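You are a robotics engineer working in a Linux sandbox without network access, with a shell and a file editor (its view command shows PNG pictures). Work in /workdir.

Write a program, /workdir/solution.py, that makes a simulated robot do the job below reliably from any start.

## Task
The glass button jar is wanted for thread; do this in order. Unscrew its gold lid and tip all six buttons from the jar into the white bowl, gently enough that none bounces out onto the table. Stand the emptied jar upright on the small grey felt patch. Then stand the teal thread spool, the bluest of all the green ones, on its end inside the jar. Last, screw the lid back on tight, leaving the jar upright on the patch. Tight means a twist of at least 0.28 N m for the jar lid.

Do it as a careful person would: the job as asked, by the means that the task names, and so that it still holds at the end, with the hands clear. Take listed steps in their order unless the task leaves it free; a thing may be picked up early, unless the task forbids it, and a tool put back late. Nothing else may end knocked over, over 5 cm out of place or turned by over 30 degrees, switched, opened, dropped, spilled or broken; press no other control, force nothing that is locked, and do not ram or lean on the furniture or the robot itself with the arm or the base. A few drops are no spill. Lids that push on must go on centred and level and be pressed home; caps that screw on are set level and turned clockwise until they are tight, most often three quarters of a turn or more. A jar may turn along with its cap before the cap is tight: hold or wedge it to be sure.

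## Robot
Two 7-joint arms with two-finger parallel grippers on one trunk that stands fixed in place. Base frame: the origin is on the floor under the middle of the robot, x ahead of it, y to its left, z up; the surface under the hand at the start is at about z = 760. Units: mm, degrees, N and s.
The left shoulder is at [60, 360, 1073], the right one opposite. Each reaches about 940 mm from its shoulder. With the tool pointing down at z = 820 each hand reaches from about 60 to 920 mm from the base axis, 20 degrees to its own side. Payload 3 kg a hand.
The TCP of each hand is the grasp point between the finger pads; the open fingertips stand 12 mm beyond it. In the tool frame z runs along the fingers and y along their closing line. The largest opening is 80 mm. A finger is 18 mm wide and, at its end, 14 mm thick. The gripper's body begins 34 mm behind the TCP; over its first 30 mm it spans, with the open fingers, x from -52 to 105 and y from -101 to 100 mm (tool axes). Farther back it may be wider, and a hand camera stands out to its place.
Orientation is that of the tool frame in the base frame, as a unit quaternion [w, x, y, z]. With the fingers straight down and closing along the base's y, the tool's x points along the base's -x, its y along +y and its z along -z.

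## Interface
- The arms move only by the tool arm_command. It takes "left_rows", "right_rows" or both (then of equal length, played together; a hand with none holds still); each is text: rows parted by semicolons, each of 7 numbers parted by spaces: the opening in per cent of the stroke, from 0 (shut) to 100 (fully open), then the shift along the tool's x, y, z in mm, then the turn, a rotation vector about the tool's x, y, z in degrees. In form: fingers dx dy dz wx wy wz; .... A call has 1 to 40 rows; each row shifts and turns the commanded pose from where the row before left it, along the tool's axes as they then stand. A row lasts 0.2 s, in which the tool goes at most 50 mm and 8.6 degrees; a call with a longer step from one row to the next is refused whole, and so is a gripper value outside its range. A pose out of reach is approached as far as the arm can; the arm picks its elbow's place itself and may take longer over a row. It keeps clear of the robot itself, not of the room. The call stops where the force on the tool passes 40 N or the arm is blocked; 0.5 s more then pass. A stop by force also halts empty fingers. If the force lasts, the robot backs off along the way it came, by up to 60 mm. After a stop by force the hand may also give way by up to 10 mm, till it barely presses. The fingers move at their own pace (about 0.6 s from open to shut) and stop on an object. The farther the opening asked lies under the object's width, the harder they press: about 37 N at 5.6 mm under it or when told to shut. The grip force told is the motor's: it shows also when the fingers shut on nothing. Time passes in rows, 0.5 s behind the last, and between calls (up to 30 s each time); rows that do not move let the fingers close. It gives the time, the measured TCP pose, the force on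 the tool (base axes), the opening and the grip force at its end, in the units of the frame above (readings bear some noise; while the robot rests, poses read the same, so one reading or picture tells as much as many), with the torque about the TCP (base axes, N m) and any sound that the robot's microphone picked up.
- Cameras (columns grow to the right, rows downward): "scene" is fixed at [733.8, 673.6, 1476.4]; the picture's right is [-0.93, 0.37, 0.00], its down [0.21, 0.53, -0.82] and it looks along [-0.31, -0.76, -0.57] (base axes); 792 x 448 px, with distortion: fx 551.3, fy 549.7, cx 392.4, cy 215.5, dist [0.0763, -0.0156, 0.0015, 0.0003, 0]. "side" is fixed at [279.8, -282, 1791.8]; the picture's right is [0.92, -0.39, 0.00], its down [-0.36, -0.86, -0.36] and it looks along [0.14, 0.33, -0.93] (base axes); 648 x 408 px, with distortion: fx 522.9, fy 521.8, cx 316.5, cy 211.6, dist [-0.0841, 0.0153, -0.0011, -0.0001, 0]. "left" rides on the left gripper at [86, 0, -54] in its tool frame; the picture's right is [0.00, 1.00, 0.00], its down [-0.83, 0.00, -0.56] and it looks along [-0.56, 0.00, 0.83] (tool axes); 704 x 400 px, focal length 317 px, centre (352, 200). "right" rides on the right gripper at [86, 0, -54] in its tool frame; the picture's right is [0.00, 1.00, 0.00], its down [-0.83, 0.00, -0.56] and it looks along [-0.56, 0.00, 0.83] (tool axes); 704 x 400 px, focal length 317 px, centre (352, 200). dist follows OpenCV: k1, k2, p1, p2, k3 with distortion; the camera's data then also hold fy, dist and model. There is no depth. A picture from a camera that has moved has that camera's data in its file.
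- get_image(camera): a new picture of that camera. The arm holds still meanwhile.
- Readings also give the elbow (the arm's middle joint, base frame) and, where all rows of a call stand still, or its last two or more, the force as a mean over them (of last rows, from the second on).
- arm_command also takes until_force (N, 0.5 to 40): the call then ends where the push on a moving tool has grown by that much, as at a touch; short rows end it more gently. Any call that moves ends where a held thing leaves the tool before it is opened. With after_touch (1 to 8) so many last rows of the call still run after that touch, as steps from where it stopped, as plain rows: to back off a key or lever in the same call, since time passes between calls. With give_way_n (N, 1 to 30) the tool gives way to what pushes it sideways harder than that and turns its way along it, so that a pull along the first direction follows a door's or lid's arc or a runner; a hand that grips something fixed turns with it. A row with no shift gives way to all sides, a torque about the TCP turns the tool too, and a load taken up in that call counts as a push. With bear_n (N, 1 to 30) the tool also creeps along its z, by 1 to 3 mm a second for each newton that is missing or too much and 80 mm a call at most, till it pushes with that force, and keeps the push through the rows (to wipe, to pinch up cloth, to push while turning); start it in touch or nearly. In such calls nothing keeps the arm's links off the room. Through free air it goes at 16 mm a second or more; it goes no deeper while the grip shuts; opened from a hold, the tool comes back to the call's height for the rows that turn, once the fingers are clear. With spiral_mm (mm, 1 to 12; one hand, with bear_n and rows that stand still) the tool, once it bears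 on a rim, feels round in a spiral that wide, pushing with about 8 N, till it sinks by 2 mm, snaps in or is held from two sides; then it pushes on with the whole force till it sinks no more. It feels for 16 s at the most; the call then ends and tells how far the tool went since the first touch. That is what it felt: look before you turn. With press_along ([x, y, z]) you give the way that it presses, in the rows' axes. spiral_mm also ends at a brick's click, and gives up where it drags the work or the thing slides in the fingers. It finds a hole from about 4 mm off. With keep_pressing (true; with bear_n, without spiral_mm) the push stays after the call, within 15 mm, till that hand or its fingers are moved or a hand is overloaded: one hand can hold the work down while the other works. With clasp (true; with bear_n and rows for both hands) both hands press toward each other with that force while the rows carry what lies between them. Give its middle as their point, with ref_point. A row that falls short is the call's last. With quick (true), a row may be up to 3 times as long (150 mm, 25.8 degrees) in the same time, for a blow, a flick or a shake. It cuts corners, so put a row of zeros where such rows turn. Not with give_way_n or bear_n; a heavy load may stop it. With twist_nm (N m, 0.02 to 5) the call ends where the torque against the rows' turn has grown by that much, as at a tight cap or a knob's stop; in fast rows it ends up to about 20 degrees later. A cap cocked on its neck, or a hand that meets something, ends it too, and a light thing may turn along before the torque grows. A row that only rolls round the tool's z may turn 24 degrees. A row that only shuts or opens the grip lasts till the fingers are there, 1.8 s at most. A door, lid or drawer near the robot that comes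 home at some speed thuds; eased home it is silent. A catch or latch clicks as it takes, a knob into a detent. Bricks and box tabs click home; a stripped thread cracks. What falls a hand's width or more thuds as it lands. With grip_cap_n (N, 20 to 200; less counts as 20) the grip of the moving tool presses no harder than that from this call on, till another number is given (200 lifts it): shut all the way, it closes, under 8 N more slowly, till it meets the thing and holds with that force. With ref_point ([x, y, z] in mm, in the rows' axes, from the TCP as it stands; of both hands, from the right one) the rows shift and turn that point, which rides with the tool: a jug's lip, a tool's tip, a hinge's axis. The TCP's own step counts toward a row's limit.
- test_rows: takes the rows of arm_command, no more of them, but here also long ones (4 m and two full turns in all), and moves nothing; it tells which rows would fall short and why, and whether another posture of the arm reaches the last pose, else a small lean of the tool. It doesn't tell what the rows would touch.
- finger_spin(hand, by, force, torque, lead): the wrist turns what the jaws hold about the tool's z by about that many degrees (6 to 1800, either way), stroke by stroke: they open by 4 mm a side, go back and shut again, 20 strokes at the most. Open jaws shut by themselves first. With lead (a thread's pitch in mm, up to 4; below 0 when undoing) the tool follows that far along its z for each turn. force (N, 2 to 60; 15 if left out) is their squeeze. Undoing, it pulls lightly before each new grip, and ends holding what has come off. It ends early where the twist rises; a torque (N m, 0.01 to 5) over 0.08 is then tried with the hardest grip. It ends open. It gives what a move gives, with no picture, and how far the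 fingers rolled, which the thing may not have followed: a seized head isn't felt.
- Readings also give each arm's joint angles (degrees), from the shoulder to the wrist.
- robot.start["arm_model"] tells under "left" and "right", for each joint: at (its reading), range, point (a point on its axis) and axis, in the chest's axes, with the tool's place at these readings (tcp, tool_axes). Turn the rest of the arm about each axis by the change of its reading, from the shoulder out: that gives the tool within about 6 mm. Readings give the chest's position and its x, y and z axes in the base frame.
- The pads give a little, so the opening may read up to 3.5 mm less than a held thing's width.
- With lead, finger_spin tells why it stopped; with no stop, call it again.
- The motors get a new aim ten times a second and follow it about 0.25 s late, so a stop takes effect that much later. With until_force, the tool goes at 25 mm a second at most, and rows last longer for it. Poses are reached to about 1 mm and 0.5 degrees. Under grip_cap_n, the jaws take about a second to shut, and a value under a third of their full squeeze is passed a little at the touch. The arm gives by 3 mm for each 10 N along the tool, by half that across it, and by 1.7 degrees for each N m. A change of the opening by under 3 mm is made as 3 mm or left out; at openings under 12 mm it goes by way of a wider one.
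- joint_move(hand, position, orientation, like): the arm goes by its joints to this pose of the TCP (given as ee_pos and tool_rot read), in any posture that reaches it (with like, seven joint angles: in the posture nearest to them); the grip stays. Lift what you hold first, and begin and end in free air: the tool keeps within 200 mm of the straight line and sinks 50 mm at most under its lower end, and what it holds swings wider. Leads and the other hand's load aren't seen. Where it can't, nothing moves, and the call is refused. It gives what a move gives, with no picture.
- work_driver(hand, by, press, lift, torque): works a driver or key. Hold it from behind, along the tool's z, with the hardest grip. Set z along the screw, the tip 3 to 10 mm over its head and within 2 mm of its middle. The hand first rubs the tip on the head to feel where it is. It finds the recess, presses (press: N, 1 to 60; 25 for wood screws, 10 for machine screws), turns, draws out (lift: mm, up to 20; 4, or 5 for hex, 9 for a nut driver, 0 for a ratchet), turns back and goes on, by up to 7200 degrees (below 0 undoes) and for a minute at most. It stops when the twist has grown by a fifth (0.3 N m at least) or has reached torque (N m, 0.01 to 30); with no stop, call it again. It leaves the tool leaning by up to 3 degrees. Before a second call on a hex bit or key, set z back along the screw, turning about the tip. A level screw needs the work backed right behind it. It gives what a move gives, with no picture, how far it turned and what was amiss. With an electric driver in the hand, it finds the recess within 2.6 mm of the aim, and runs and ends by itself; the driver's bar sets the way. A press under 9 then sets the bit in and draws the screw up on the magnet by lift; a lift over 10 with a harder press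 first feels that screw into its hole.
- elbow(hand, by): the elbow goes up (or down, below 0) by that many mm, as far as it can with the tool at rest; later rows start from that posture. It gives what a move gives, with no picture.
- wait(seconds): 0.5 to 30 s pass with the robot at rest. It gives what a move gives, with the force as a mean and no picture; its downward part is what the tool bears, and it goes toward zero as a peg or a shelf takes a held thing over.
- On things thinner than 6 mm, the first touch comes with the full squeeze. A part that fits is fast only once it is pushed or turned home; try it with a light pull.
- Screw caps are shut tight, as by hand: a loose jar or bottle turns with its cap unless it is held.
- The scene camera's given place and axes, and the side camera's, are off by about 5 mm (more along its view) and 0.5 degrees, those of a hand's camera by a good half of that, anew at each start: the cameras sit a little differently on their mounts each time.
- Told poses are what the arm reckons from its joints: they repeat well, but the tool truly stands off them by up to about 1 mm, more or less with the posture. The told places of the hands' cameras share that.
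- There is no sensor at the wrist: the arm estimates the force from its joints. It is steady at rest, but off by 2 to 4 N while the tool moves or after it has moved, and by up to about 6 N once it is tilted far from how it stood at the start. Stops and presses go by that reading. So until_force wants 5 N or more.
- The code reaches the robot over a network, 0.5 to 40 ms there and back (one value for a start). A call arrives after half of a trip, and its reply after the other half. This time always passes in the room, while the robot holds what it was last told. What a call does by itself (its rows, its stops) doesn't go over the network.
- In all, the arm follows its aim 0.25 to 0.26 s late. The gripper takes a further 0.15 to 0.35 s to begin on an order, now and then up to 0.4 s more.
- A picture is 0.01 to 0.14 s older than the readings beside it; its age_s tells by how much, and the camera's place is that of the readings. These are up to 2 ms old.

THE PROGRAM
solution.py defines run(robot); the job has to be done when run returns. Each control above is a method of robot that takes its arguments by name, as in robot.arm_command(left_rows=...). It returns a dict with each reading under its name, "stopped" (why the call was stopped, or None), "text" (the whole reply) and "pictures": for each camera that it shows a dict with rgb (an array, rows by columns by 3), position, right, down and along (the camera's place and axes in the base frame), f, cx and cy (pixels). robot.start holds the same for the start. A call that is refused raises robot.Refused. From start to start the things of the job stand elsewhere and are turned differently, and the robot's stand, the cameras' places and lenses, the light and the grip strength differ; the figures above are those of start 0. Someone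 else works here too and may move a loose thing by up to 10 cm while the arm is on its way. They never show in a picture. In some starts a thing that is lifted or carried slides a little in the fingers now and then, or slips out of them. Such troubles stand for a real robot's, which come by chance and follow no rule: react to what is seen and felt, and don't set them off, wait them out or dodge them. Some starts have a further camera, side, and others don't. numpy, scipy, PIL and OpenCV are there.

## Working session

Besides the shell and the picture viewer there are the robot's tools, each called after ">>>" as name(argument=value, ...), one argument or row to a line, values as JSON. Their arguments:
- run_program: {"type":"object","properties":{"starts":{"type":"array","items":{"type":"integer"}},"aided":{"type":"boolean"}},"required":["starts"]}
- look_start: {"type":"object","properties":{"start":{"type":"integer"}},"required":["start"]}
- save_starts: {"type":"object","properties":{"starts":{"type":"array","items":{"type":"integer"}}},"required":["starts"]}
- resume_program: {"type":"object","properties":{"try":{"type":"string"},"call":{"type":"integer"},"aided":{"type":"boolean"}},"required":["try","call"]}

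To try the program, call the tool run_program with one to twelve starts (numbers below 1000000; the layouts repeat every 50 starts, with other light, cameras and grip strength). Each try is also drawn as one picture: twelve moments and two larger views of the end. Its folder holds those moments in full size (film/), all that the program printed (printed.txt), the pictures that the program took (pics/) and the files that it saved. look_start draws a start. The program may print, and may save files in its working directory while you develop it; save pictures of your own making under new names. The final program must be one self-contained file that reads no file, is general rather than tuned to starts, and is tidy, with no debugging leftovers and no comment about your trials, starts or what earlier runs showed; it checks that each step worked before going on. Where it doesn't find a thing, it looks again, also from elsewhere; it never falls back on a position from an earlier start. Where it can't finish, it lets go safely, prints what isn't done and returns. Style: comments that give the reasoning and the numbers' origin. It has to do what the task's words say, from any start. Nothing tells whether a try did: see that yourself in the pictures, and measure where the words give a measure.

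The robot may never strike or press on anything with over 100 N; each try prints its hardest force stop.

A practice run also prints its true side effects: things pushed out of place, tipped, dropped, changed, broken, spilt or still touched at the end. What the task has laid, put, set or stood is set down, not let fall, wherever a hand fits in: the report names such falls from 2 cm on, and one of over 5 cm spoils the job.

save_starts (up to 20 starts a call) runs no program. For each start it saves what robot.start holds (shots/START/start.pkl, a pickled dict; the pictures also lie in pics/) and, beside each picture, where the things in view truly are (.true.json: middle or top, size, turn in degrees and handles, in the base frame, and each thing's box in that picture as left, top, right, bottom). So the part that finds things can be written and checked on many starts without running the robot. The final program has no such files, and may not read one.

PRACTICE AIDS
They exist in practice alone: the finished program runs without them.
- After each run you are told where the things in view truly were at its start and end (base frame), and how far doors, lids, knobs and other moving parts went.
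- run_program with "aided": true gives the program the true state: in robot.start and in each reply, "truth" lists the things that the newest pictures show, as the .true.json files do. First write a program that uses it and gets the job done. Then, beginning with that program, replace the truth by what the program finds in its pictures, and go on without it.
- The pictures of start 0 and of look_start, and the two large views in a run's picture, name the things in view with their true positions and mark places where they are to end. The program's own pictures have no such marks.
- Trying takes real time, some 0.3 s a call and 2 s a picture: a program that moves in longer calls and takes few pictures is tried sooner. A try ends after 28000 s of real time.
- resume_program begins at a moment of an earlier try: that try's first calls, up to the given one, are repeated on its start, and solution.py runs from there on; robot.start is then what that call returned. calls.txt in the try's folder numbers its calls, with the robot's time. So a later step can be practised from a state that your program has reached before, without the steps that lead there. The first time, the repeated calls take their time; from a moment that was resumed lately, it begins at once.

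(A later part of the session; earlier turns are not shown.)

>>> run_program(
  starts=[440,441,442,443,444,445,446,447,448,449],
)

```text
start 440: the program ran to its end; ended at 498 s after 329 calls; force stops 0; side effects: none; picture: runs/104_start440/film.png
truly, at the start (base frame, mm): button jar middle [351.0, 27.0, 809.0], turned 61.0 degrees; damping bowl middle [519.0, 74.0, 786.0], turned 27.0 degrees; button middle [358.0, 39.0, 766.0], turned 61.0 degrees; button middle [337.0, 27.0, 766.0], turned 101.0 degrees; button middle [344.0, 39.0, 769.0], turned -179.0 degrees; button middle [344.0, 15.0, 769.0], turned -139.0 degrees; felt patch middle [515.0, 388.0, 761.0], turned -103.0 degrees; thread spool middle [808.0, 139.0, 778.0], turned 31.0 degrees; snap press lever middle [812.0, -210.0, 1070.0], turned to -0.0 degrees (shut 0.0, open 32.0); jar lid middle [351.0, 27.0, 854.0], turned 61.0 degrees; moss green thread spool middle [618.0, 278.0, 775.0], turned 34.0 degrees; forest green thread spool middle [646.0, 295.0, 775.0], turned 33.0 degrees; lint roller middle [669.0, 396.0, 785.0], turned 1.0 degrees; press ram middle [872.0, -210.0, 922.0], slid to -0.0 (shut 0.0, open 39.0); forest green thread spool middle [651.0, 194.0, 775.0], turned 33.0 degrees; leaf green thread spool middle [690.0, 69.0, 777.0], turned 33.0 degrees
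truly, at the end (base frame, mm): button jar middle [514.0, 388.0, 812.0], turned 100.0 degrees; damping bowl middle [519.0, 74.0, 786.0], turned 27.0 degrees; button middle [522.0, 45.0, 774.0], turned -154.0 degrees; button middle [520.0, 67.0, 769.0], turned 86.0 degrees; button middle [542.0, 72.0, 775.0], turned -162.0 degrees; button middle [501.0, 80.0, 769.0], turned 31.0 degrees; button middle [512.0, 63.0, 772.0], turned -99.0 degrees; felt patch middle [516.0, 388.0, 761.0], turned -103.0 degrees; thread spool middle [514.0, 388.0, 795.0], turned -165.0 degrees; jar lid middle [514.0, 388.0, 857.0], turned -124.0 degrees
truly, parts that move: snap press lever turns from 0 (shut) to 32 (open) degrees: -0 at the start, -0 to -0 on the way, -0 at the end; press ram slides from 0 (shut) to 39 (open) mm: -0 at the start, -0 to -0 on the way, -0 at the end; lint roller drum turns from 0 (shut) to 360 (open) degrees: 0 at the start, 0 to 0 on the way, 0 at the end; handwheel turns from 0 (shut) to 360 (open) degrees: -0 at the start, -0 to -0 on the way, -0 at the end; stitch pattern dial turns from -60 (shut) to 60 (open) degrees: -60 at the start, -60 to -60 on the way, -60 at the end; power switch slides from 0 (shut) to 22 (open) mm: 0 at the start, 0 to 0 on the way, 0 at the end
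The lid is tightened to about 0.61 N m.
Done.

start 441: the program ran to its end; ended at 490 s after 346 calls; force stops 0; side effects: none; picture: runs/104_start441/film.png
truly, at the start (base frame, mm): button jar middle [392.0, -39.0, 809.0], turned -42.0 degrees; damping bowl middle [394.0, -279.0, 786.0], turned -21.0 degrees; button middle [402.0, -48.0, 766.0], turned -42.0 degrees; button middle [389.0, -53.0, 769.0], turned 158.0 degrees; felt patch middle [473.0, 147.0, 761.0], turned -10.0 degrees; thread spool middle [808.0, 89.0, 778.0], turned 31.0 degrees; jar lid middle [392.0, -39.0, 854.0], turned -42.0 degrees; snap press lever middle [812.0, -260.0, 1070.0], turned to -0.0 degrees (shut 0.0, open 32.0); moss green thread spool middle [618.0, 228.0, 775.0], turned 34.0 degrees; forest green thread spool middle [646.0, 245.0, 775.0], turned 33.0 degrees; forest green thread spool middle [651.0, 144.0, 775.0], turned 33.0 degrees; forest green thread spool middle [678.0, 158.0, 775.0], turned 33.0 degrees; taped forest green thread spool middle [704.0, 176.0, 776.0], turned 33.0 degrees; lint roller middle [669.0, 346.0, 785.0], turned 1.0 degrees; taped bottle green thread spool middle [659.0, 66.0, 777.0], turned 34.0 degrees; tailors chalk middle [602.0, -319.0, 763.0], turned -70.0 degrees
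truly, at the end (base frame, mm): button jar middle [473.0, 148.0, 812.0], turned -41.0 degrees; damping bowl middle [394.0, -279.0, 786.0], turned -21.0 degrees; button middle [394.0, -302.0, 776.0], turned -121.0 degrees; button middle [395.0, -295.0, 772.0], turned -31.0 degrees; button middle [397.0, -260.0, 772.0], turned -160.0 degrees; button middle [406.0, -270.0, 769.0], turned 111.0 degrees; button middle [381.0, -272.0, 769.0], turned 47.0 degrees; felt patch middle [473.0, 146.0, 761.0], turned -10.0 degrees; thread spool middle [473.0, 148.0, 795.0], turned 9.0 degrees; stitch length dial middle [694.0, 601.0, 978.0], turned to -20.0 degrees (shut -60.0, open 60.0)
truly, parts that move: snap press lever turns from 0 (shut) to 32 (open) degrees: -0 at the start, -0 to -0 on the way, -0 at the end; press ram slides from 0 (shut) to 39 (open) mm: -0 at the start, -0 to -0 on the way, -0 at the end; handwheel turns from 0 (shut) to 360 (open) degrees: -0 at the start, -0 to -0 on the way, -0 at the end; stitch length dial turns from -60 (shut) to 60 (open) degrees: -20 at the start, -20 to -20 on the way, -20 at the end; bobbin winder shaft turns from 0 (shut) to 360 (open) degrees: 0 at the start, 0 to 0 on the way, 0 at the end; stitch pattern dial turns from -60 (shut) to 60 (open) degrees: -60 at the start, -60 to -60 on the way, -60 at the end; bobbin winder lever slides from 0 (shut) to 20 (open) mm: 0 at the start, 0 to 0 on the way, 0 at the end; lint roller drum turns from 0 (shut) to 360 (open) degrees: 0 at the start, 0 to 0 on the way, 0 at the end
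While standing the spool in the jar: the left hand was stopped: stopped in row 6 (left hand): the held thing left the tool; the commanded pose is now the measured one
The lid is tightened to about 0.67 N m.
Done.

start 442: the program ran to its end; ended at 512 s after 351 calls; force stops 0; side effects: none; picture: runs/104_start442/film.png
truly, at the start (base frame, mm): button jar middle [398.0, 222.0, 809.0], turned 77.0 degrees; damping bowl middle [442.0, -302.0, 786.0], turned 118.0 degrees; button middle [401.0, 235.0, 766.0], turned 77.0 degrees; button middle [385.0, 218.0, 766.0], turned 117.0 degrees; button middle [408.0, 213.0, 766.0], turned 157.0 degrees; button middle [388.0, 231.0, 769.0], turned -163.0 degrees; button middle [395.0, 208.0, 769.0], turned -123.0 degrees; button middle [411.0, 226.0, 769.0], turned -83.0 degrees; felt patch middle [512.0, 169.0, 761.0], turned -144.0 degrees; thread spool middle [858.0, 139.0, 778.0], turned 31.0 degrees; snap press lever middle [862.0, -210.0, 1070.0], turned to -0.0 degrees (shut 0.0, open 32.0); press ram middle [922.0, -210.0, 922.0], slid to -0.0 (shut 0.0, open 39.0); stitch length dial middle [744.0, 651.0, 978.0], turned to -20.0 degrees (shut -60.0, open 60.0); handwheel middle [805.0, 581.0, 975.0], turned to -0.0 degrees (shut 0.0, open 360.0); jar lid middle [398.0, 222.0, 854.0], turned 77.0 degrees; bobbin winder lever middle [787.0, 692.0, 1043.0], slid to 0.0 (shut 0.0, open 20.0)
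truly, at the end (base frame, mm): button jar middle [512.0, 170.0, 812.0], turned 27.0 degrees; damping bowl middle [442.0, -302.0, 786.0], turned 118.0 degrees; button middle [444.0, -302.0, 775.0], turned 81.0 degrees; button middle [460.0, -308.0, 772.0], turned -63.0 degrees; button middle [448.0, -321.0, 774.0], turned 37.0 degrees; button middle [431.0, -286.0, 769.0], turned -90.0 degrees; button middle [446.0, -312.0, 769.0], turned 92.0 degrees; button middle [420.0, -299.0, 778.0], turned -4.0 degrees; felt patch middle [514.0, 172.0, 761.0], turned -144.0 degrees; thread spool middle [512.0, 171.0, 795.0], turned 108.0 degrees
truly, parts that move: snap press lever turns from 0 (shut) to 32 (open) degrees: -0 at the start, -0 to -0 on the way, -0 at the end; press ram slides from 0 (shut) to 39 (open) mm: -0 at the start, -0 to -0 on the way, -0 at the end; stitch length dial turns from -60 (shut) to 60 (open) degrees: -20 at the start, -20 to -20 on the way, -20 at the end; handwheel turns from 0 (shut) to 360 (open) degrees: -0 at the start, -0 to -0 on the way, -0 at the end; bobbin winder lever slides from 0 (shut) to 20 (open) mm: 0 at the start, 0 to 0 on the way, 0 at the end
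While standing the spool in the jar: the left arm was stopped: stopped (left hand): the held thing left the tool; the commanded pose is now the measured one
The lid is tightened to about 0.70 N m.
Done.

start 443: the program ran to its end; ended at 619 s after 420 calls; force stops 0; side effects: none; picture: runs/104_start443/film.png
truly, at the start (base frame, mm): button jar middle [428.0, 82.0, 809.0], turned 161.0 degrees; damping bowl middle [395.0, -142.0, 786.0], turned 18.0 degrees; button middle [415.0, 86.0, 766.0], turned 161.0 degrees; button middle [431.0, 68.0, 766.0], turned -159.0 degrees; button middle [438.0, 91.0, 766.0], turned -119.0 degrees; button middle [418.0, 73.0, 769.0], turned -79.0 degrees; button middle [441.0, 78.0, 769.0], turned -39.0 degrees; button middle [425.0, 95.0, 769.0], turned 1.0 degrees; felt patch middle [272.0, 66.0, 761.0], turned 145.0 degrees; thread spool middle [758.0, 139.0, 778.0], turned 31.0 degrees; snap press lever middle [762.0, -210.0, 1070.0], turned to -0.0 degrees (shut 0.0, open 32.0); handwheel middle [705.0, 581.0, 975.0], turned to -0.0 degrees (shut 0.0, open 360.0); bobbin winder shaft middle [695.0, 640.0, 1039.0], turned to 0.0 degrees (shut 0.0, open 360.0); stitch length dial middle [644.0, 651.0, 978.0], turned to -20.0 degrees (shut -60.0, open 60.0); press ram middle [822.0, -210.0, 922.0], slid to -0.0 (shut 0.0, open 39.0); bobbin winder lever middle [687.0, 692.0, 1043.0], slid to 0.0 (shut 0.0, open 20.0)
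truly, at the end (base frame, mm): button jar middle [272.0, 70.0, 812.0], turned 64.0 degrees; damping bowl middle [395.0, -142.0, 786.0], turned 18.0 degrees; button middle [396.0, -150.0, 772.0], turned 133.0 degrees; button middle [415.0, -158.0, 780.0], turned -176.0 degrees; button middle [384.0, -128.0, 769.0], turned 72.0 degrees; button middle [414.0, -136.0, 772.0], turned -87.0 degrees; button middle [398.0, -159.0, 769.0], turned -74.0 degrees; felt patch middle [273.0, 67.0, 761.0], turned 145.0 degrees; thread spool middle [272.0, 70.0, 795.0], turned 174.0 degrees; stitch length dial middle [644.0, 651.0, 978.0], turned to -20.0 degrees (shut -60.0, open 60.0); bobbin winder shaft middle [695.0, 640.0, 1039.0], turned to 0.0 degrees (shut 0.0, open 360.0); handwheel middle [705.0, 581.0, 975.0], turned to -0.0 degrees (shut 0.0, open 360.0)
truly, parts that move: snap press lever turns from 0 (shut) to 32 (open) degrees: -0 at the start, -0 to -0 on the way, -0 at the end; handwheel turns from 0 (shut) to 360 (open) degrees: -0 at the start, -0 to -0 on the way, -0 at the end; bobbin winder shaft turns from 0 (shut) to 360 (open) degrees: 0 at the start, 0 to 0 on the way, 0 at the end; stitch length dial turns from -60 (shut) to 60 (open) degrees: -20 at the start, -20 to -20 on the way, -20 at the end; press ram slides from 0 (shut) to 39 (open) mm: -0 at the start, -0 to -0 on the way, -0 at the end; bobbin winder lever slides from 0 (shut) to 20 (open) mm: 0 at the start, 0 to 0 on the way, 0 at the end; lint roller drum turns from 0 (shut) to 360 (open) degrees: 0 at the start, 0 to 0 on the way, 0 at the end
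While standing the emptied jar on the felt: the felt was not found
While screwing the lid on: the jar cannot be held
The lid is tightened to about 0.72 N m.
Done.

start 444: the program ran to its end; ended at 494 s after 331 calls; force stops 0; side effects: none; picture: runs/104_start444/film.png
truly, at the start (base frame, mm): button jar middle [486.0, 50.0, 809.0], turned 147.0 degrees; damping bowl middle [500.0, -356.0, 786.0], turned 3.0 degrees; button middle [474.0, 57.0, 766.0], turned 147.0 degrees; button middle [485.0, 36.0, 766.0], turned -173.0 degrees; button middle [498.0, 56.0, 766.0], turned -133.0 degrees; button middle [474.0, 44.0, 769.0], turned -93.0 degrees; button middle [498.0, 42.0, 769.0], turned -53.0 degrees; button middle [487.0, 64.0, 769.0], turned -13.0 degrees; felt patch middle [412.0, 153.0, 761.0], turned 105.0 degrees; thread spool middle [808.0, 89.0, 778.0], turned 31.0 degrees; snap press lever middle [812.0, -260.0, 1070.0], turned to -0.0 degrees (shut 0.0, open 32.0); handwheel middle [755.0, 531.0, 975.0], turned to -0.0 degrees (shut 0.0, open 360.0); bobbin winder shaft middle [745.0, 590.0, 1039.0], turned to 0.0 degrees (shut 0.0, open 360.0); stitch length dial middle [694.0, 601.0, 978.0], turned to -20.0 degrees (shut -60.0, open 60.0); bobbin winder lever middle [737.0, 642.0, 1043.0], slid to 0.0 (shut 0.0, open 20.0); lint roller middle [669.0, 346.0, 785.0], turned 1.0 degrees
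truly, at the end (base frame, mm): button jar middle [418.0, 151.0, 812.0], turned 81.0 degrees; damping bowl middle [500.0, -356.0, 786.0], turned 3.0 degrees; button middle [484.0, -348.0, 771.0], turned -50.0 degrees; button middle [517.0, -354.0, 769.0], turned -112.0 degrees; button middle [487.0, -370.0, 769.0], turned -57.0 degrees; button middle [508.0, -374.0, 771.0], turned 175.0 degrees; button middle [496.0, -338.0, 769.0], turned -33.0 degrees; button middle [508.0, -364.0, 773.0], turned 122.0 degrees; felt patch middle [411.0, 156.0, 761.0], turned 105.0 degrees; thread spool middle [418.0, 150.0, 795.0], turned -156.0 degrees; stitch length dial middle [694.0, 601.0, 978.0], turned to -20.0 degrees (shut -60.0, open 60.0)
truly, parts that move: snap press lever turns from 0 (shut) to 32 (open) degrees: -0 at the start, -0 to -0 on the way, -0 at the end; handwheel turns from 0 (shut) to 360 (open) degrees: -0 at the start, -0 to -0 on the way, -0 at the end; bobbin winder shaft turns from 0 (shut) to 360 (open) degrees: 0 at the start, 0 to 0 on the way, 0 at the end; stitch length dial turns from -60 (shut) to 60 (open) degrees: -20 at the start, -20 to -20 on the way, -20 at the end; bobbin winder lever slides from 0 (shut) to 20 (open) mm: 0 at the start, 0 to 0 on the way, 0 at the end; press ram slides from 0 (shut) to 39 (open) mm: -0 at the start, -0 to -0 on the way, -0 at the end; stitch pattern dial turns from -60 (shut) to 60 (open) degrees: -60 at the start, -60 to -60 on the way, -60 at the end; lint roller drum turns from 0 (shut) to 360 (open) degrees: 0 at the start, 0 to 0 on the way, 0 at the end
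The lid is tightened to about 0.56 N m.
Done.

start 445: the program ran to its end; ended at 510 s after 357 calls; force stops 0; side effects: none; picture: runs/104_start445/film.png
truly, at the start (base frame, mm): button jar middle [542.0, 168.0, 809.0], turned 127.0 degrees; damping bowl middle [360.0, -244.0, 786.0], turned 74.0 degrees; button middle [534.0, 179.0, 766.0], turned 127.0 degrees; button middle [537.0, 155.0, 766.0], turned 167.0 degrees; button middle [556.0, 170.0, 766.0], turned -153.0 degrees; button middle [528.0, 166.0, 769.0], turned -113.0 degrees; button middle [550.0, 157.0, 769.0], turned -73.0 degrees; button middle [547.0, 181.0, 769.0], turned -33.0 degrees; felt patch middle [329.0, 200.0, 761.0], turned -38.0 degrees; thread spool middle [808.0, 189.0, 778.0], turned 31.0 degrees; handwheel middle [755.0, 631.0, 975.0], turned to -0.0 degrees (shut 0.0, open 360.0); lint roller middle [669.0, 446.0, 785.0], turned 1.0 degrees; stitch length dial middle [694.0, 701.0, 978.0], turned to -20.0 degrees (shut -60.0, open 60.0); bobbin winder shaft middle [745.0, 690.0, 1039.0], turned to 0.0 degrees (shut 0.0, open 360.0); moss green thread spool middle [618.0, 328.0, 775.0], turned 34.0 degrees; jar lid middle [542.0, 168.0, 854.0], turned 127.0 degrees
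truly, at the end (base frame, mm): button jar middle [331.0, 200.0, 812.0], turned -150.0 degrees; damping bowl middle [360.0, -244.0, 786.0], turned 74.0 degrees; button middle [365.0, -225.0, 772.0], turned 101.0 degrees; button middle [369.0, -259.0, 772.0], turned -133.0 degrees; button middle [348.0, -253.0, 772.0], turned -126.0 degrees; button middle [343.0, -250.0, 769.0], turned -161.0 degrees; button middle [369.0, -237.0, 771.0], turned -80.0 degrees; felt patch middle [328.0, 200.0, 761.0], turned -37.0 degrees; thread spool middle [331.0, 199.0, 795.0], turned 155.0 degrees; jar lid middle [331.0, 200.0, 857.0], turned -73.0 degrees
truly, parts that move: handwheel turns from 0 (shut) to 360 (open) degrees: -0 at the start, -0 to -0 on the way, -0 at the end; stitch length dial turns from -60 (shut) to 60 (open) degrees: -20 at the start, -20 to -20 on the way, -20 at the end; bobbin winder shaft turns from 0 (shut) to 360 (open) degrees: 0 at the start, 0 to 0 on the way, 0 at the end; snap press lever turns from 0 (shut) to 32 (open) degrees: -0 at the start, -0 to -0 on the way, -0 at the end
While standing the spool in the jar: the left hand was stopped: stopped in row 4 (left hand): the held thing left the tool; the commanded pose is now the measured one
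The lid is tightened to about 0.70 N m.
Done.

start 446: the program ran to its end; ended at 480 s after 321 calls; force stops 0; side effects: none; picture: runs/104_start446/film.png
truly, at the start (base frame, mm): button jar middle [470.0, 100.0, 809.0], turned -151.0 degrees; damping bowl middle [371.0, -141.0, 786.0], turned -76.0 degrees; button middle [458.0, 93.0, 766.0], turned -151.0 degrees; button middle [482.0, 93.0, 766.0], turned -111.0 degrees; button middle [470.0, 114.0, 766.0], turned -71.0 degrees; button middle [470.0, 86.0, 769.0], turned -31.0 degrees; button middle [482.0, 107.0, 769.0], turned 9.0 degrees; button middle [458.0, 107.0, 769.0], turned 49.0 degrees; felt patch middle [471.0, 398.0, 761.0], turned 79.0 degrees; thread spool middle [808.0, 139.0, 778.0], turned 31.0 degrees; snap press lever middle [812.0, -210.0, 1070.0], turned to -0.0 degrees (shut 0.0, open 32.0); handwheel middle [755.0, 581.0, 975.0], turned to -0.0 degrees (shut 0.0, open 360.0); bobbin winder shaft middle [745.0, 640.0, 1039.0], turned to 0.0 degrees (shut 0.0, open 360.0); stitch length dial middle [694.0, 651.0, 978.0], turned to -20.0 degrees (shut -60.0, open 60.0); press ram middle [872.0, -210.0, 922.0], slid to -0.0 (shut 0.0, open 39.0); bobbin winder lever middle [737.0, 692.0, 1043.0], slid to 0.0 (shut 0.0, open 20.0)
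truly, at the end (base frame, mm): button jar middle [473.0, 399.0, 812.0], turned -113.0 degrees; damping bowl middle [371.0, -141.0, 786.0], turned -76.0 degrees; button middle [379.0, -162.0, 777.0], turned 139.0 degrees; button middle [370.0, -144.0, 772.0], turned -148.0 degrees; button middle [391.0, -141.0, 773.0], turned -115.0 degrees; button middle [387.0, -131.0, 769.0], turned -77.0 degrees; felt patch middle [469.0, 399.0, 761.0], turned 80.0 degrees; thread spool middle [471.0, 399.0, 795.0], turned -146.0 degrees; jar lid middle [473.0, 399.0, 857.0], turned -48.0 degrees
truly, parts that move: snap press lever turns from 0 (shut) to 32 (open) degrees: -0 at the start, -0 to -0 on the way, -0 at the end; handwheel turns from 0 (shut) to 360 (open) degrees: -0 at the start, -0 to -0 on the way, -0 at the end; bobbin winder shaft turns from 0 (shut) to 360 (open) degrees: 0 at the start, 0 to 0 on the way, 0 at the end; stitch length dial turns from -60 (shut) to 60 (open) degrees: -20 at the start, -20 to -20 on the way, -20 at the end; press ram slides from 0 (shut) to 39 (open) mm: -0 at the start, -0 to -0 on the way, -0 at the end; bobbin winder lever slides from 0 (shut) to 20 (open) mm: 0 at the start, 0 to 0 on the way, 0 at the end; lint roller drum turns from 0 (shut) to 360 (open) degrees: 0 at the start, 0 to 0 on the way, 0 at the end; stitch pattern dial turns from -60 (shut) to 60 (open) degrees: -60 at the start, -60 to -60 on the way, -60 at the end
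The lid is tightened to about 0.82 N m.
Done.

start 447: the program ran to its end; ended at 493 s after 324 calls; force stops 0; side effects: none; picture: runs/104_start447/film.png
truly, at the start (base frame, mm): button jar middle [411.0, 139.0, 809.0], turned 106.0 degrees; damping bowl middle [533.0, -330.0, 786.0], turned -153.0 degrees; button middle [401.0, 129.0, 766.0], turned 146.0 degrees; button middle [424.0, 135.0, 766.0], turned -174.0 degrees; button middle [398.0, 142.0, 769.0], turned -134.0 degrees; button middle [415.0, 126.0, 769.0], turned -94.0 degrees; button middle [421.0, 149.0, 769.0], turned -54.0 degrees; felt patch middle [400.0, 270.0, 761.0], turned 7.0 degrees; thread spool middle [858.0, 39.0, 778.0], turned 31.0 degrees; jar lid middle [411.0, 139.0, 854.0], turned 106.0 degrees; snap press lever middle [862.0, -310.0, 1070.0], turned to -0.0 degrees (shut 0.0, open 32.0); stitch length dial middle [744.0, 551.0, 978.0], turned to -20.0 degrees (shut -60.0, open 60.0); lint roller middle [719.0, 296.0, 785.0], turned 1.0 degrees; handwheel middle [805.0, 481.0, 975.0], turned to -0.0 degrees (shut 0.0, open 360.0); bobbin winder shaft middle [795.0, 540.0, 1039.0], turned to 0.0 degrees (shut 0.0, open 360.0); moss green thread spool middle [668.0, 178.0, 775.0], turned 34.0 degrees
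truly, at the end (base frame, mm): button jar middle [398.0, 270.0, 812.0], turned 123.0 degrees; damping bowl middle [533.0, -330.0, 786.0], turned -153.0 degrees; button middle [539.0, -331.0, 772.0], turned 5.0 degrees; button middle [518.0, -325.0, 769.0], turned 39.0 degrees; button middle [550.0, -321.0, 769.0], turned 111.0 degrees; button middle [522.0, -346.0, 771.0], turned 118.0 degrees; button middle [534.0, -352.0, 773.0], turned -119.0 degrees; felt patch middle [400.0, 273.0, 761.0], turned 7.0 degrees; thread spool middle [398.0, 271.0, 795.0], turned -170.0 degrees; jar lid middle [398.0, 270.0, 857.0], turned -116.0 degrees
truly, parts that move: snap press lever turns from 0 (shut) to 32 (open) degrees: -0 at the start, -0 to -0 on the way, -0 at the end; stitch length dial turns from -60 (shut) to 60 (open) degrees: -20 at the start, -20 to -20 on the way, -20 at the end; handwheel turns from 0 (shut) to 360 (open) degrees: -0 at the start, -0 to -0 on the way, -0 at the end; bobbin winder shaft turns from 0 (shut) to 360 (open) degrees: 0 at the start, 0 to 0 on the way, 0 at the end; stitch pattern dial turns from -60 (shut) to 60 (open) degrees: -60 at the start, -60 to -60 on the way, -60 at the end; lint roller drum turns from 0 (shut) to 360 (open) degrees: 0 at the start, 0 to 0 on the way, 0 at the end
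The lid is tightened to about 0.98 N m.
Done.

start 448: the program ran to its end; ended at 506 s after 328 calls; force stops 0; side effects: none; picture: runs/104_start448/film.png
truly, at the start (base frame, mm): button jar middle [467.0, -65.0, 809.0], turned 118.0 degrees; damping bowl middle [385.0, -209.0, 786.0], turned 66.0 degrees; button middle [460.0, -53.0, 766.0], turned 118.0 degrees; button middle [460.0, -77.0, 766.0], turned 158.0 degrees; button middle [481.0, -66.0, 766.0], turned -162.0 degrees; button middle [474.0, -77.0, 769.0], turned -82.0 degrees; felt patch middle [374.0, 492.0, 761.0], turned 136.0 degrees; thread spool middle [758.0, 189.0, 778.0], turned 31.0 degrees; snap press lever middle [762.0, -160.0, 1070.0], turned to -0.0 degrees (shut 0.0, open 32.0); jar lid middle [467.0, -65.0, 854.0], turned 118.0 degrees; handwheel middle [705.0, 631.0, 975.0], turned to -0.0 degrees (shut 0.0, open 360.0); forest green thread spool middle [596.0, 345.0, 775.0], turned 33.0 degrees; moss green thread spool middle [568.0, 328.0, 775.0], turned 34.0 degrees; lint roller middle [619.0, 446.0, 785.0], turned 1.0 degrees; sticky tape roll middle [692.0, -233.0, 805.0], turned -8.0 degrees; press ram middle [822.0, -160.0, 922.0], slid to -0.0 (shut 0.0, open 39.0)
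truly, at the end (base frame, mm): button jar middle [366.0, 482.0, 812.0], turned -135.0 degrees; damping bowl middle [385.0, -209.0, 786.0], turned 66.0 degrees; button middle [377.0, -227.0, 773.0], turned -134.0 degrees; button middle [366.0, -199.0, 778.0], turned 58.0 degrees; button middle [394.0, -229.0, 777.0], turned 63.0 degrees; button middle [401.0, -199.0, 769.0], turned 79.0 degrees; button middle [381.0, -219.0, 769.0], turned 141.0 degrees; button middle [394.0, -217.0, 772.0], turned -99.0 degrees; felt patch middle [373.0, 494.0, 761.0], turned 136.0 degrees; thread spool middle [364.0, 481.0, 795.0], turned -147.0 degrees; jar lid middle [366.0, 482.0, 857.0], turned 52.0 degrees; stitch length dial middle [644.0, 701.0, 978.0], turned to -20.0 degrees (shut -60.0, open 60.0)
truly, parts that move: snap press lever turns from 0 (shut) to 32 (open) degrees: -0 at the start, -0 to -0 on the way, -0 at the end; handwheel turns from 0 (shut) to 360 (open) degrees: -0 at the start, -0 to -0 on the way, -0 at the end; press ram slides from 0 (shut) to 39 (open) mm: -0 at the start, -0 to -0 on the way, -0 at the end; lint roller drum turns from 0 (shut) to 360 (open) degrees: 0 at the start, 0 to 0 on the way, 0 at the end; stitch length dial turns from -60 (shut) to 60 (open) degrees: -20 at the start, -20 to -20 on the way, -20 at the end; bobbin winder shaft turns from 0 (shut) to 360 (open) degrees: 0 at the start, 0 to 0 on the way, 0 at the end; stitch pattern dial turns from -60 (shut) to 60 (open) degrees: -60 at the start, -60 to -60 on the way, -60 at the end; power switch slides from 0 (shut) to 22 (open) mm: 0 at the start, 0 to 0 on the way, 0 at the end
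The lid is tightened to about 0.70 N m.
Done.

start 449: the program ran to its end; ended at 653 s after 440 calls; force stops 0; side effects: none; picture: runs/104_start449/film.png
truly, at the start (base frame, mm): button jar middle [381.0, 127.0, 809.0], turned 63.0 degrees; damping bowl middle [500.0, -180.0, 786.0], turned -179.0 degrees; button middle [367.0, 126.0, 766.0], turned 103.0 degrees; button middle [389.0, 115.0, 766.0], turned 143.0 degrees; button middle [374.0, 138.0, 769.0], turned -177.0 degrees; button middle [375.0, 115.0, 769.0], turned -137.0 degrees; button middle [395.0, 128.0, 769.0], turned -97.0 degrees; felt patch middle [511.0, 335.0, 761.0], turned 15.0 degrees; thread spool middle [808.0, 139.0, 778.0], turned 31.0 degrees; snap press lever middle [812.0, -210.0, 1070.0], turned to -0.0 degrees (shut 0.0, open 32.0); press ram middle [872.0, -210.0, 922.0], slid to -0.0 (shut 0.0, open 39.0); jar lid middle [381.0, 127.0, 854.0], turned 63.0 degrees; sticky tape roll middle [742.0, -283.0, 805.0], turned -8.0 degrees; tape dispenser middle [720.0, -280.0, 787.0], turned -8.0 degrees; tailors chalk middle [602.0, -269.0, 763.0], turned -70.0 degrees; snap fastener middle [741.0, -143.0, 766.0], turned -90.0 degrees
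truly, at the end (base frame, mm): button jar middle [509.0, 333.0, 812.0], turned 62.0 degrees; damping bowl middle [500.0, -180.0, 786.0], turned -179.0 degrees; button middle [520.0, -191.0, 776.0], turned -133.0 degrees; button middle [512.0, -180.0, 769.0], turned 1.0 degrees; button middle [492.0, -171.0, 769.0], turned -80.0 degrees; button middle [500.0, -201.0, 776.0], turned -165.0 degrees; felt patch middle [511.0, 335.0, 761.0], turned 15.0 degrees; thread spool middle [510.0, 333.0, 795.0], turned -165.0 degrees; jar lid middle [509.0, 333.0, 857.0], turned 94.0 degrees
truly, parts that move: snap press lever turns from 0 (shut) to 32 (open) degrees: -0 at the start, -0 to -0 on the way, -0 at the end; press ram slides from 0 (shut) to 39 (open) mm: -0 at the start, -0 to -0 on the way, -0 at the end; lint roller drum turns from 0 (shut) to 360 (open) degrees: 0 at the start, 0 to 0 on the way, 0 at the end; handwheel turns from 0 (shut) to 360 (open) degrees: -0 at the start, -0 to -0 on the way, -0 at the end; stitch length dial turns from -60 (shut) to 60 (open) degrees: -20 at the start, -20 to -20 on the way, -20 at the end; stitch pattern dial turns from -60 (shut) to 60 (open) degrees: -60 at the start, -60 to -60 on the way, -60 at the end; bobbin winder shaft turns from 0 (shut) to 360 (open) degrees: 0 at the start, 0 to 0 on the way, 0 at the end; bobbin winder lever slides from 0 (shut) to 20 (open) mm: 0 at the start, 0 to 0 on the way, 0 at the end
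While screwing the lid on: the left hand was stopped: stopped in row 5 (left hand): the held thing left the tool; the commanded pose is now the measured one
While screwing the lid on: the lid lay open side up and had to be turned over
The lid is tightened to about 0.62 N m.
Done.
```

```bash
cd /workdir; for r in runs/10[234]_*; do echo -n "${r: -3}:$(grep 'spool_in_jar ->' $r/log.txt | tail -1 | awk '{print $NF}') "; done
```

```text
420:0.08 421:0.27 422:0.12 423:0.29 424:1.15 425:0.50 426:0.18 427:0.25 428:0.11 429:0.18 430:0.04 431:0.02 432:0.98 433:0.15 434:0.14 435:0.30 436:0.18 437:0.17 438:0.16 439:0.21 440:0.15 441:0.11 442:0.26 443:0.13 444:0.07 445:0.35 446:0.37 447:0.11 448:0.05 449:0.20 
```

```bash
cd /workdir && ./mk && wc -l solution.py && awk 'length>120' solution.py | wc -l && grep -n -i -E "truth|pickle|open\(|trial|start [0-9]|run [0-9]|debug|import " solution.py | head -40; cmp solution.py dev/solution_102.py && echo same
```

```text
2452 solution.py
2452 solution.py
0
8:from collections import namedtuple
9:from functools import partial
11:import cv2
12:import numpy as np
13:from scipy import ndimage
14:from scipy.optimize import least_squares
15:from scipy.spatial.distance import cdist
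16:from scipy.spatial.transform import Rotation
same
```

```bash
cd /workdir && ./lg 104_start443 | cut -c1-220 | head -150
```

```text
 0 0.0 survey 
 1 1.3 left.fingers 80 opening 80.0 
 3 2.8 shot 003_survey_left.pkl
 5 3.9 shot 005_survey_left.pkl
 6 4.6 right.fingers 80 opening 80.0 
 8 6.3 shot 008_survey_right.pkl
 10 7.3 shot 010_survey_right.pkl
 11 8.0 left.fingers 80 opening 80.0 
 13 9.2 shot 013_survey_left.pkl
 15 10.1 shot 015_survey_left.pkl
 16 10.8 right.fingers 80 opening 80.0 
 18 12.0 shot 018_survey_right.pkl
 20 13.0 shot 020_survey_right.pkl
 21 13.7 left.fingers 80 opening 80.0 
 23 15.2 shot 023_survey_left.pkl
 25 16.1 shot 025_survey_left.pkl
 26 16.9 right.fingers 80 opening 80.0 
 28 18.4 shot 028_survey_right.pkl
 30 19.3 shot 030_survey_right.pkl
 30 19.3 find_lid 861 [449. 263.1 760.] 480 -> T[430.3 86.6 861.]  
 30 19.3 find_lid 861 [447.6 -258.4 760.] 480 -> T[428.1 79.2 861.]  
 30 19.3 find_lid 861 [670. 258.9 760.] 480 -> T[432.5 85.2 861.]  
 30 19.3 find_lid 861 [675.9 -259.5 760.] 480 -> T[428.4 80.7 861.]  
 30 19.3 find_bowl [449. 263.1 760.] 480 -> (T[398.5 -132.4 760.] ,0.43) 
 30 19.3 find_bowl [447.6 -258.4 760.] 480 -> (T[395.6 -143.9 760.] ,0.63) 
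 30 19.3 find_felt [449. 263.1 760.] 480 -> (T[277. 69.1 763.] ,0.61) cpu 2.4
 30 19.3 find_felt [447.6 -258.4 760.] 480 -> (T[273.6 63.6 763.] ,0.75) cpu 2.5
 30 19.3 bluest_green [449. 263.1 760.] 650 -> ([770. 140.1 785.],0.64,0.55) 
 30 19.3 bluest_green [447.6 -258.4 760.] 650 -> ([668.6 250.6 785.],0.47,0.43) 
 30 19.3 bluest_green [670. 258.9 760.] 650 -> ([761. 153.9 785.],0.64,0.46) 
 30 19.3 bluest_green [675.9 -259.5 760.] 650 -> ([764.9 153.5 785.],0.65,0.47) 
 30 19.3 bluest_green [840. 263.9 760.] 650 -> ([763. 142.9 785.],0.63,0.46) 
 30 19.3 bluest_green [839.3 -260.2 760.] 650 -> ([766.3 146.8 785.],0.65,0.46) 
 31 29.6 see_jar 
 34 33.5 shot 034_see_jar_left.pkl
 34 33.5 find_lid 861 [430.3 86.6 861.] 110 [6] -> T[430. 82.3 856.4]  
 34 33.5 <see_jar [430. 82.3 760.] 
 34 33.5 calibrate left
 36 34.5 shot 036_calibrate_left.pkl
 36 34.5 find_lid 861 [430. 82.3 861.] 40 [6] -> T[430.2 82.7 856.6]  
 38 36.3 shot 038_calibrate_left.pkl
 38 36.3 find_lid 861 [430. 82.3 861.] 40 [6] -> T[429. 82. 856.]  
 42 40.9 shot 042_calibrate_left.pkl
 42 40.9 find_lid 861 [430. 82.3 861.] 40 [6] -> T[429.7 84.3 857.]  
 42 40.9 camera_correction -> (T[0. -1.9 -4.1] ,0.58) 
 42 40.9 <calibrate T[0. -1.9 -4.1]  
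 42 40.9 see_felt 
 44 42.3 shot 044_see_felt_left.pkl
 44 42.3 find_felt [273.6 63.6 760.] 110 [430. 82.3 760.] T[273.6 63.6 763.]  -> (T[273.6 67.6 763.] ,0.57) 
 44 42.3 <see_felt [273.6 67.6 763.] 
 44 42.3 see_bowl 
 46 44.5 shot 046_see_bowl_left.pkl
 46 44.5 find_bowl [395.6 -143.9 811.] 110 -> (T[397.1 -140.9 760.] ,0.62) 
 46 44.5 <see_bowl [397.1 -140.9 760.] 
 46 44.5 see_jar 
 48 46.7 shot 048_see_jar_left.pkl
 48 46.7 find_lid 861 [430. 82.3 861.] 110 [6] -> T[428.8 82.7 861.1]  
 48 46.7 <see_jar [428.8 82.7 760.] 
 50 49.5 calibrate right
 53 54.3 shot 053_calibrate_right.pkl
 53 54.3 find_lid 861 [428.8 82.7 861.] 40 [6] -> T[428.2 81.8 862.3]  
 56 58.2 shot 056_calibrate_right.pkl
 56 58.2 find_lid 861 [428.8 82.7 861.] 40 [6] -> T[427.1 83.7 862.6]  
 60 63.8 shot 060_calibrate_right.pkl
 60 63.8 find_lid 861 [428.8 82.7 861.] 40 [6] -> T[430. 82.5 862.3]  
 60 63.8 camera_correction -> (T[0.2 0.7 2.] ,0.24) 
 60 63.8 <calibrate T[0.2 0.7 2.]  
 62 67.4 open_jar 
 62 67.4 plan_hold ((-40,40),(-50,10),(-50,-10))
 62 67.4 see_jar 
 65 71.2 shot 065_see_jar_left.pkl
 65 71.2 find_lid 861 [428.8 82.7 861.] 110 [6] -> T[427.7 84.4 860.8]  
 65 71.2 <see_jar [427.7 84.4 760.] 
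 65 71.2 holds [427.7 84.4 760.] ((-40,40),(-50,10),(-50,-10))
 65 71.2 <holds -> [4] 
 65 71.2 <plan_hold -> [4] 
 67 75.0 hold_jar [4]
 68 75.7 right.fingers 80 opening 80.0 
 73 80.9 shot 073_hold_jar_right.pkl
 73 80.9 find_lid 861 [427.7 84.4 760.] 60 [6] -> T[427. 83.4 860.4]  
 74 83.9 right.feel T[350.9 55.7 813.] z[93 34 -14] -> False T[350.6 56.6 813.5] z[93 34 -14] 
 75 83.9 shot 075_hold_jar_right.pkl
 75 83.9 find_lid 861 [427. 83.4 760.] 60 [6] -> T[424.9 82.2 861.6]  
 76 85.8 right.feel T[381.7 66.5 813.] z[93 34 -14] -> False T[382.3 66.1 813.] z[93 34 -14] 
 77 85.8 shot 077_hold_jar_right.pkl
 77 85.8 find_lid 861 [424.9 82.2 760.] 60 [6] -> T[426.6 83. 861.3]  
 77 85.8 descend right T[421. 80.9 813.] z[93 34 -14]
 78 88.6 right.feel T[421. 80.9 813.] z[93 34 -14] -> False T[419.7 80.8 813.] z[93 34 -14] 
 79 89.3 take right jar T[426.6 83. 760.]  64
 81 92.4 left.fingers 80 opening 80.0 
 81 92.4 lid_hand_over [5]
 86 98.9 <lid_hand_over -> [5] 
 87 98.9 shot 087_open_jar_left.pkl
 87 98.9 find_lid 861 [426.6 83. 760.] 20 [6] -> T[431.2 81.9 860.8]  
 88 99.9 descend left T[429.7 82.2 861.8] z[-40 14 -91] 3
 89 102.0 left.feel T[429.7 82.2 861.8] z[-40 14 -91] -> False T[429.9 81.9 861.2] z[-40 15 -90] 
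 89 102.0 grip_lid [428.9 82.4 861.]
 89 102.0 take left lid T[428.9 82.4 861.]  54
 90 105.4 <grip_lid -> [429. 82.6 861.] 
 92 111.3 left.fingers 70 opening 69.6 
 93 115.5 grip_lid [429. 82.6 861.9]
 93 115.5 take left lid T[429. 82.6 861.9]  54
 94 118.1 <grip_lid -> [429.2 83.3 861.9] 
 96 124.4 left.fingers 70 opening 69.8 
 97 128.5 grip_lid [429.2 83.3 862.8]
 97 128.5 take left lid T[429.2 83.3 862.8]  54
 98 130.8 <grip_lid -> [429.9 85.3 862.8] 
 100 137.1 left.fingers 70 opening 70.0 
 101 141.2 grip_lid [429.9 85.3 863.7]
 101 141.2 take left lid T[429.9 85.3 863.7]  54
 102 143.3 <grip_lid -> [430. 85.4 863.7] 
 104 149.2 left.fingers 70 opening 70.2 
 105 153.3 grip_lid [430. 85.4 864.6]
 105 153.3 take left lid T[430. 85.4 864.6]  54
 106 155.4 <grip_lid -> [429.8 85.1 864.6] 
 108 162.0 left.feel T[430.3 85.8 880.3] z[-21 -37 -91] -> False T[430.8 84.8 880.] z[-21 -37 -91] 
 109 163.7 lid_spots 
 109 163.7 holds [273.6 67.6 763.] ((40,-40),(10,-50),(-10,-50))
 109 163.7 <holds -> ([5],[5],[5]) 
 109 163.7 <lid_spots -> [20] 
 109 163.7 put_aside left [20]
 110 166.2 set_down left T[441.5 192.6 775.3] z[-21 -36 -91]
 112 171.3 STOP arm_command stopped in row 18 (left hand): the force on the tool changed by as much as was asked; the commanded pose now lies on the r
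 112 171.3 left.feel T[441.5 192.6 760.3] z[-21 -36 -91] -> True T[441.5 192.1 775.6] z[-21 -36 -91] 
 113 172.4 left.fingers 79 opening 79.3 
 114 173.5 pour 
 117 178.7 lift_jar 
 118 179.8 see_jar_in_hand 
 119 179.8 shot 119_see_jar_in_hand_right.pkl
 119 179.8 <see_jar_in_hand -> . 
 119 179.8 jar_is_firm 
 119 179.8 <jar_is_firm -> True 
 119 179.8 plan_pour 
 120 179.8 <plan_pour -> ((-60,0),[4]) 
 121 185.9 tip (-60,0) True
 121 185.9 see_jar_in_hand 
 122 185.9 shot 122_see_jar_in_hand_right.pkl
 122 185.9 <see_jar_in_hand -> . 
 122 185.9 find_bowl [397.1 -140.9 760.] 15 -> (T[396.1 -135.9 760.] ,0.28) 
 122 185.9 jar_is_firm 
 122 185.9 <jar_is_firm -> True 
 123 189.1 see_jar_in_hand 
 124 189.1 shot 124_see_jar_in_hand_right.pkl
 124 189.1 <see_jar_in_hand -> . 
 124 189.1 find_bowl [396.1 -135.9 760.] 15 -> (T[395.1 -139.9 760.] ,0.63) 
 124 189.1 jar_is_firm 
 124 189.1 <jar_is_firm -> True 
 125 191.1 see_jar_in_hand 
 126 191.1 shot 126_see_jar_in_hand_right.pkl
 126 191.1 <see_jar_in_hand -> . 
```

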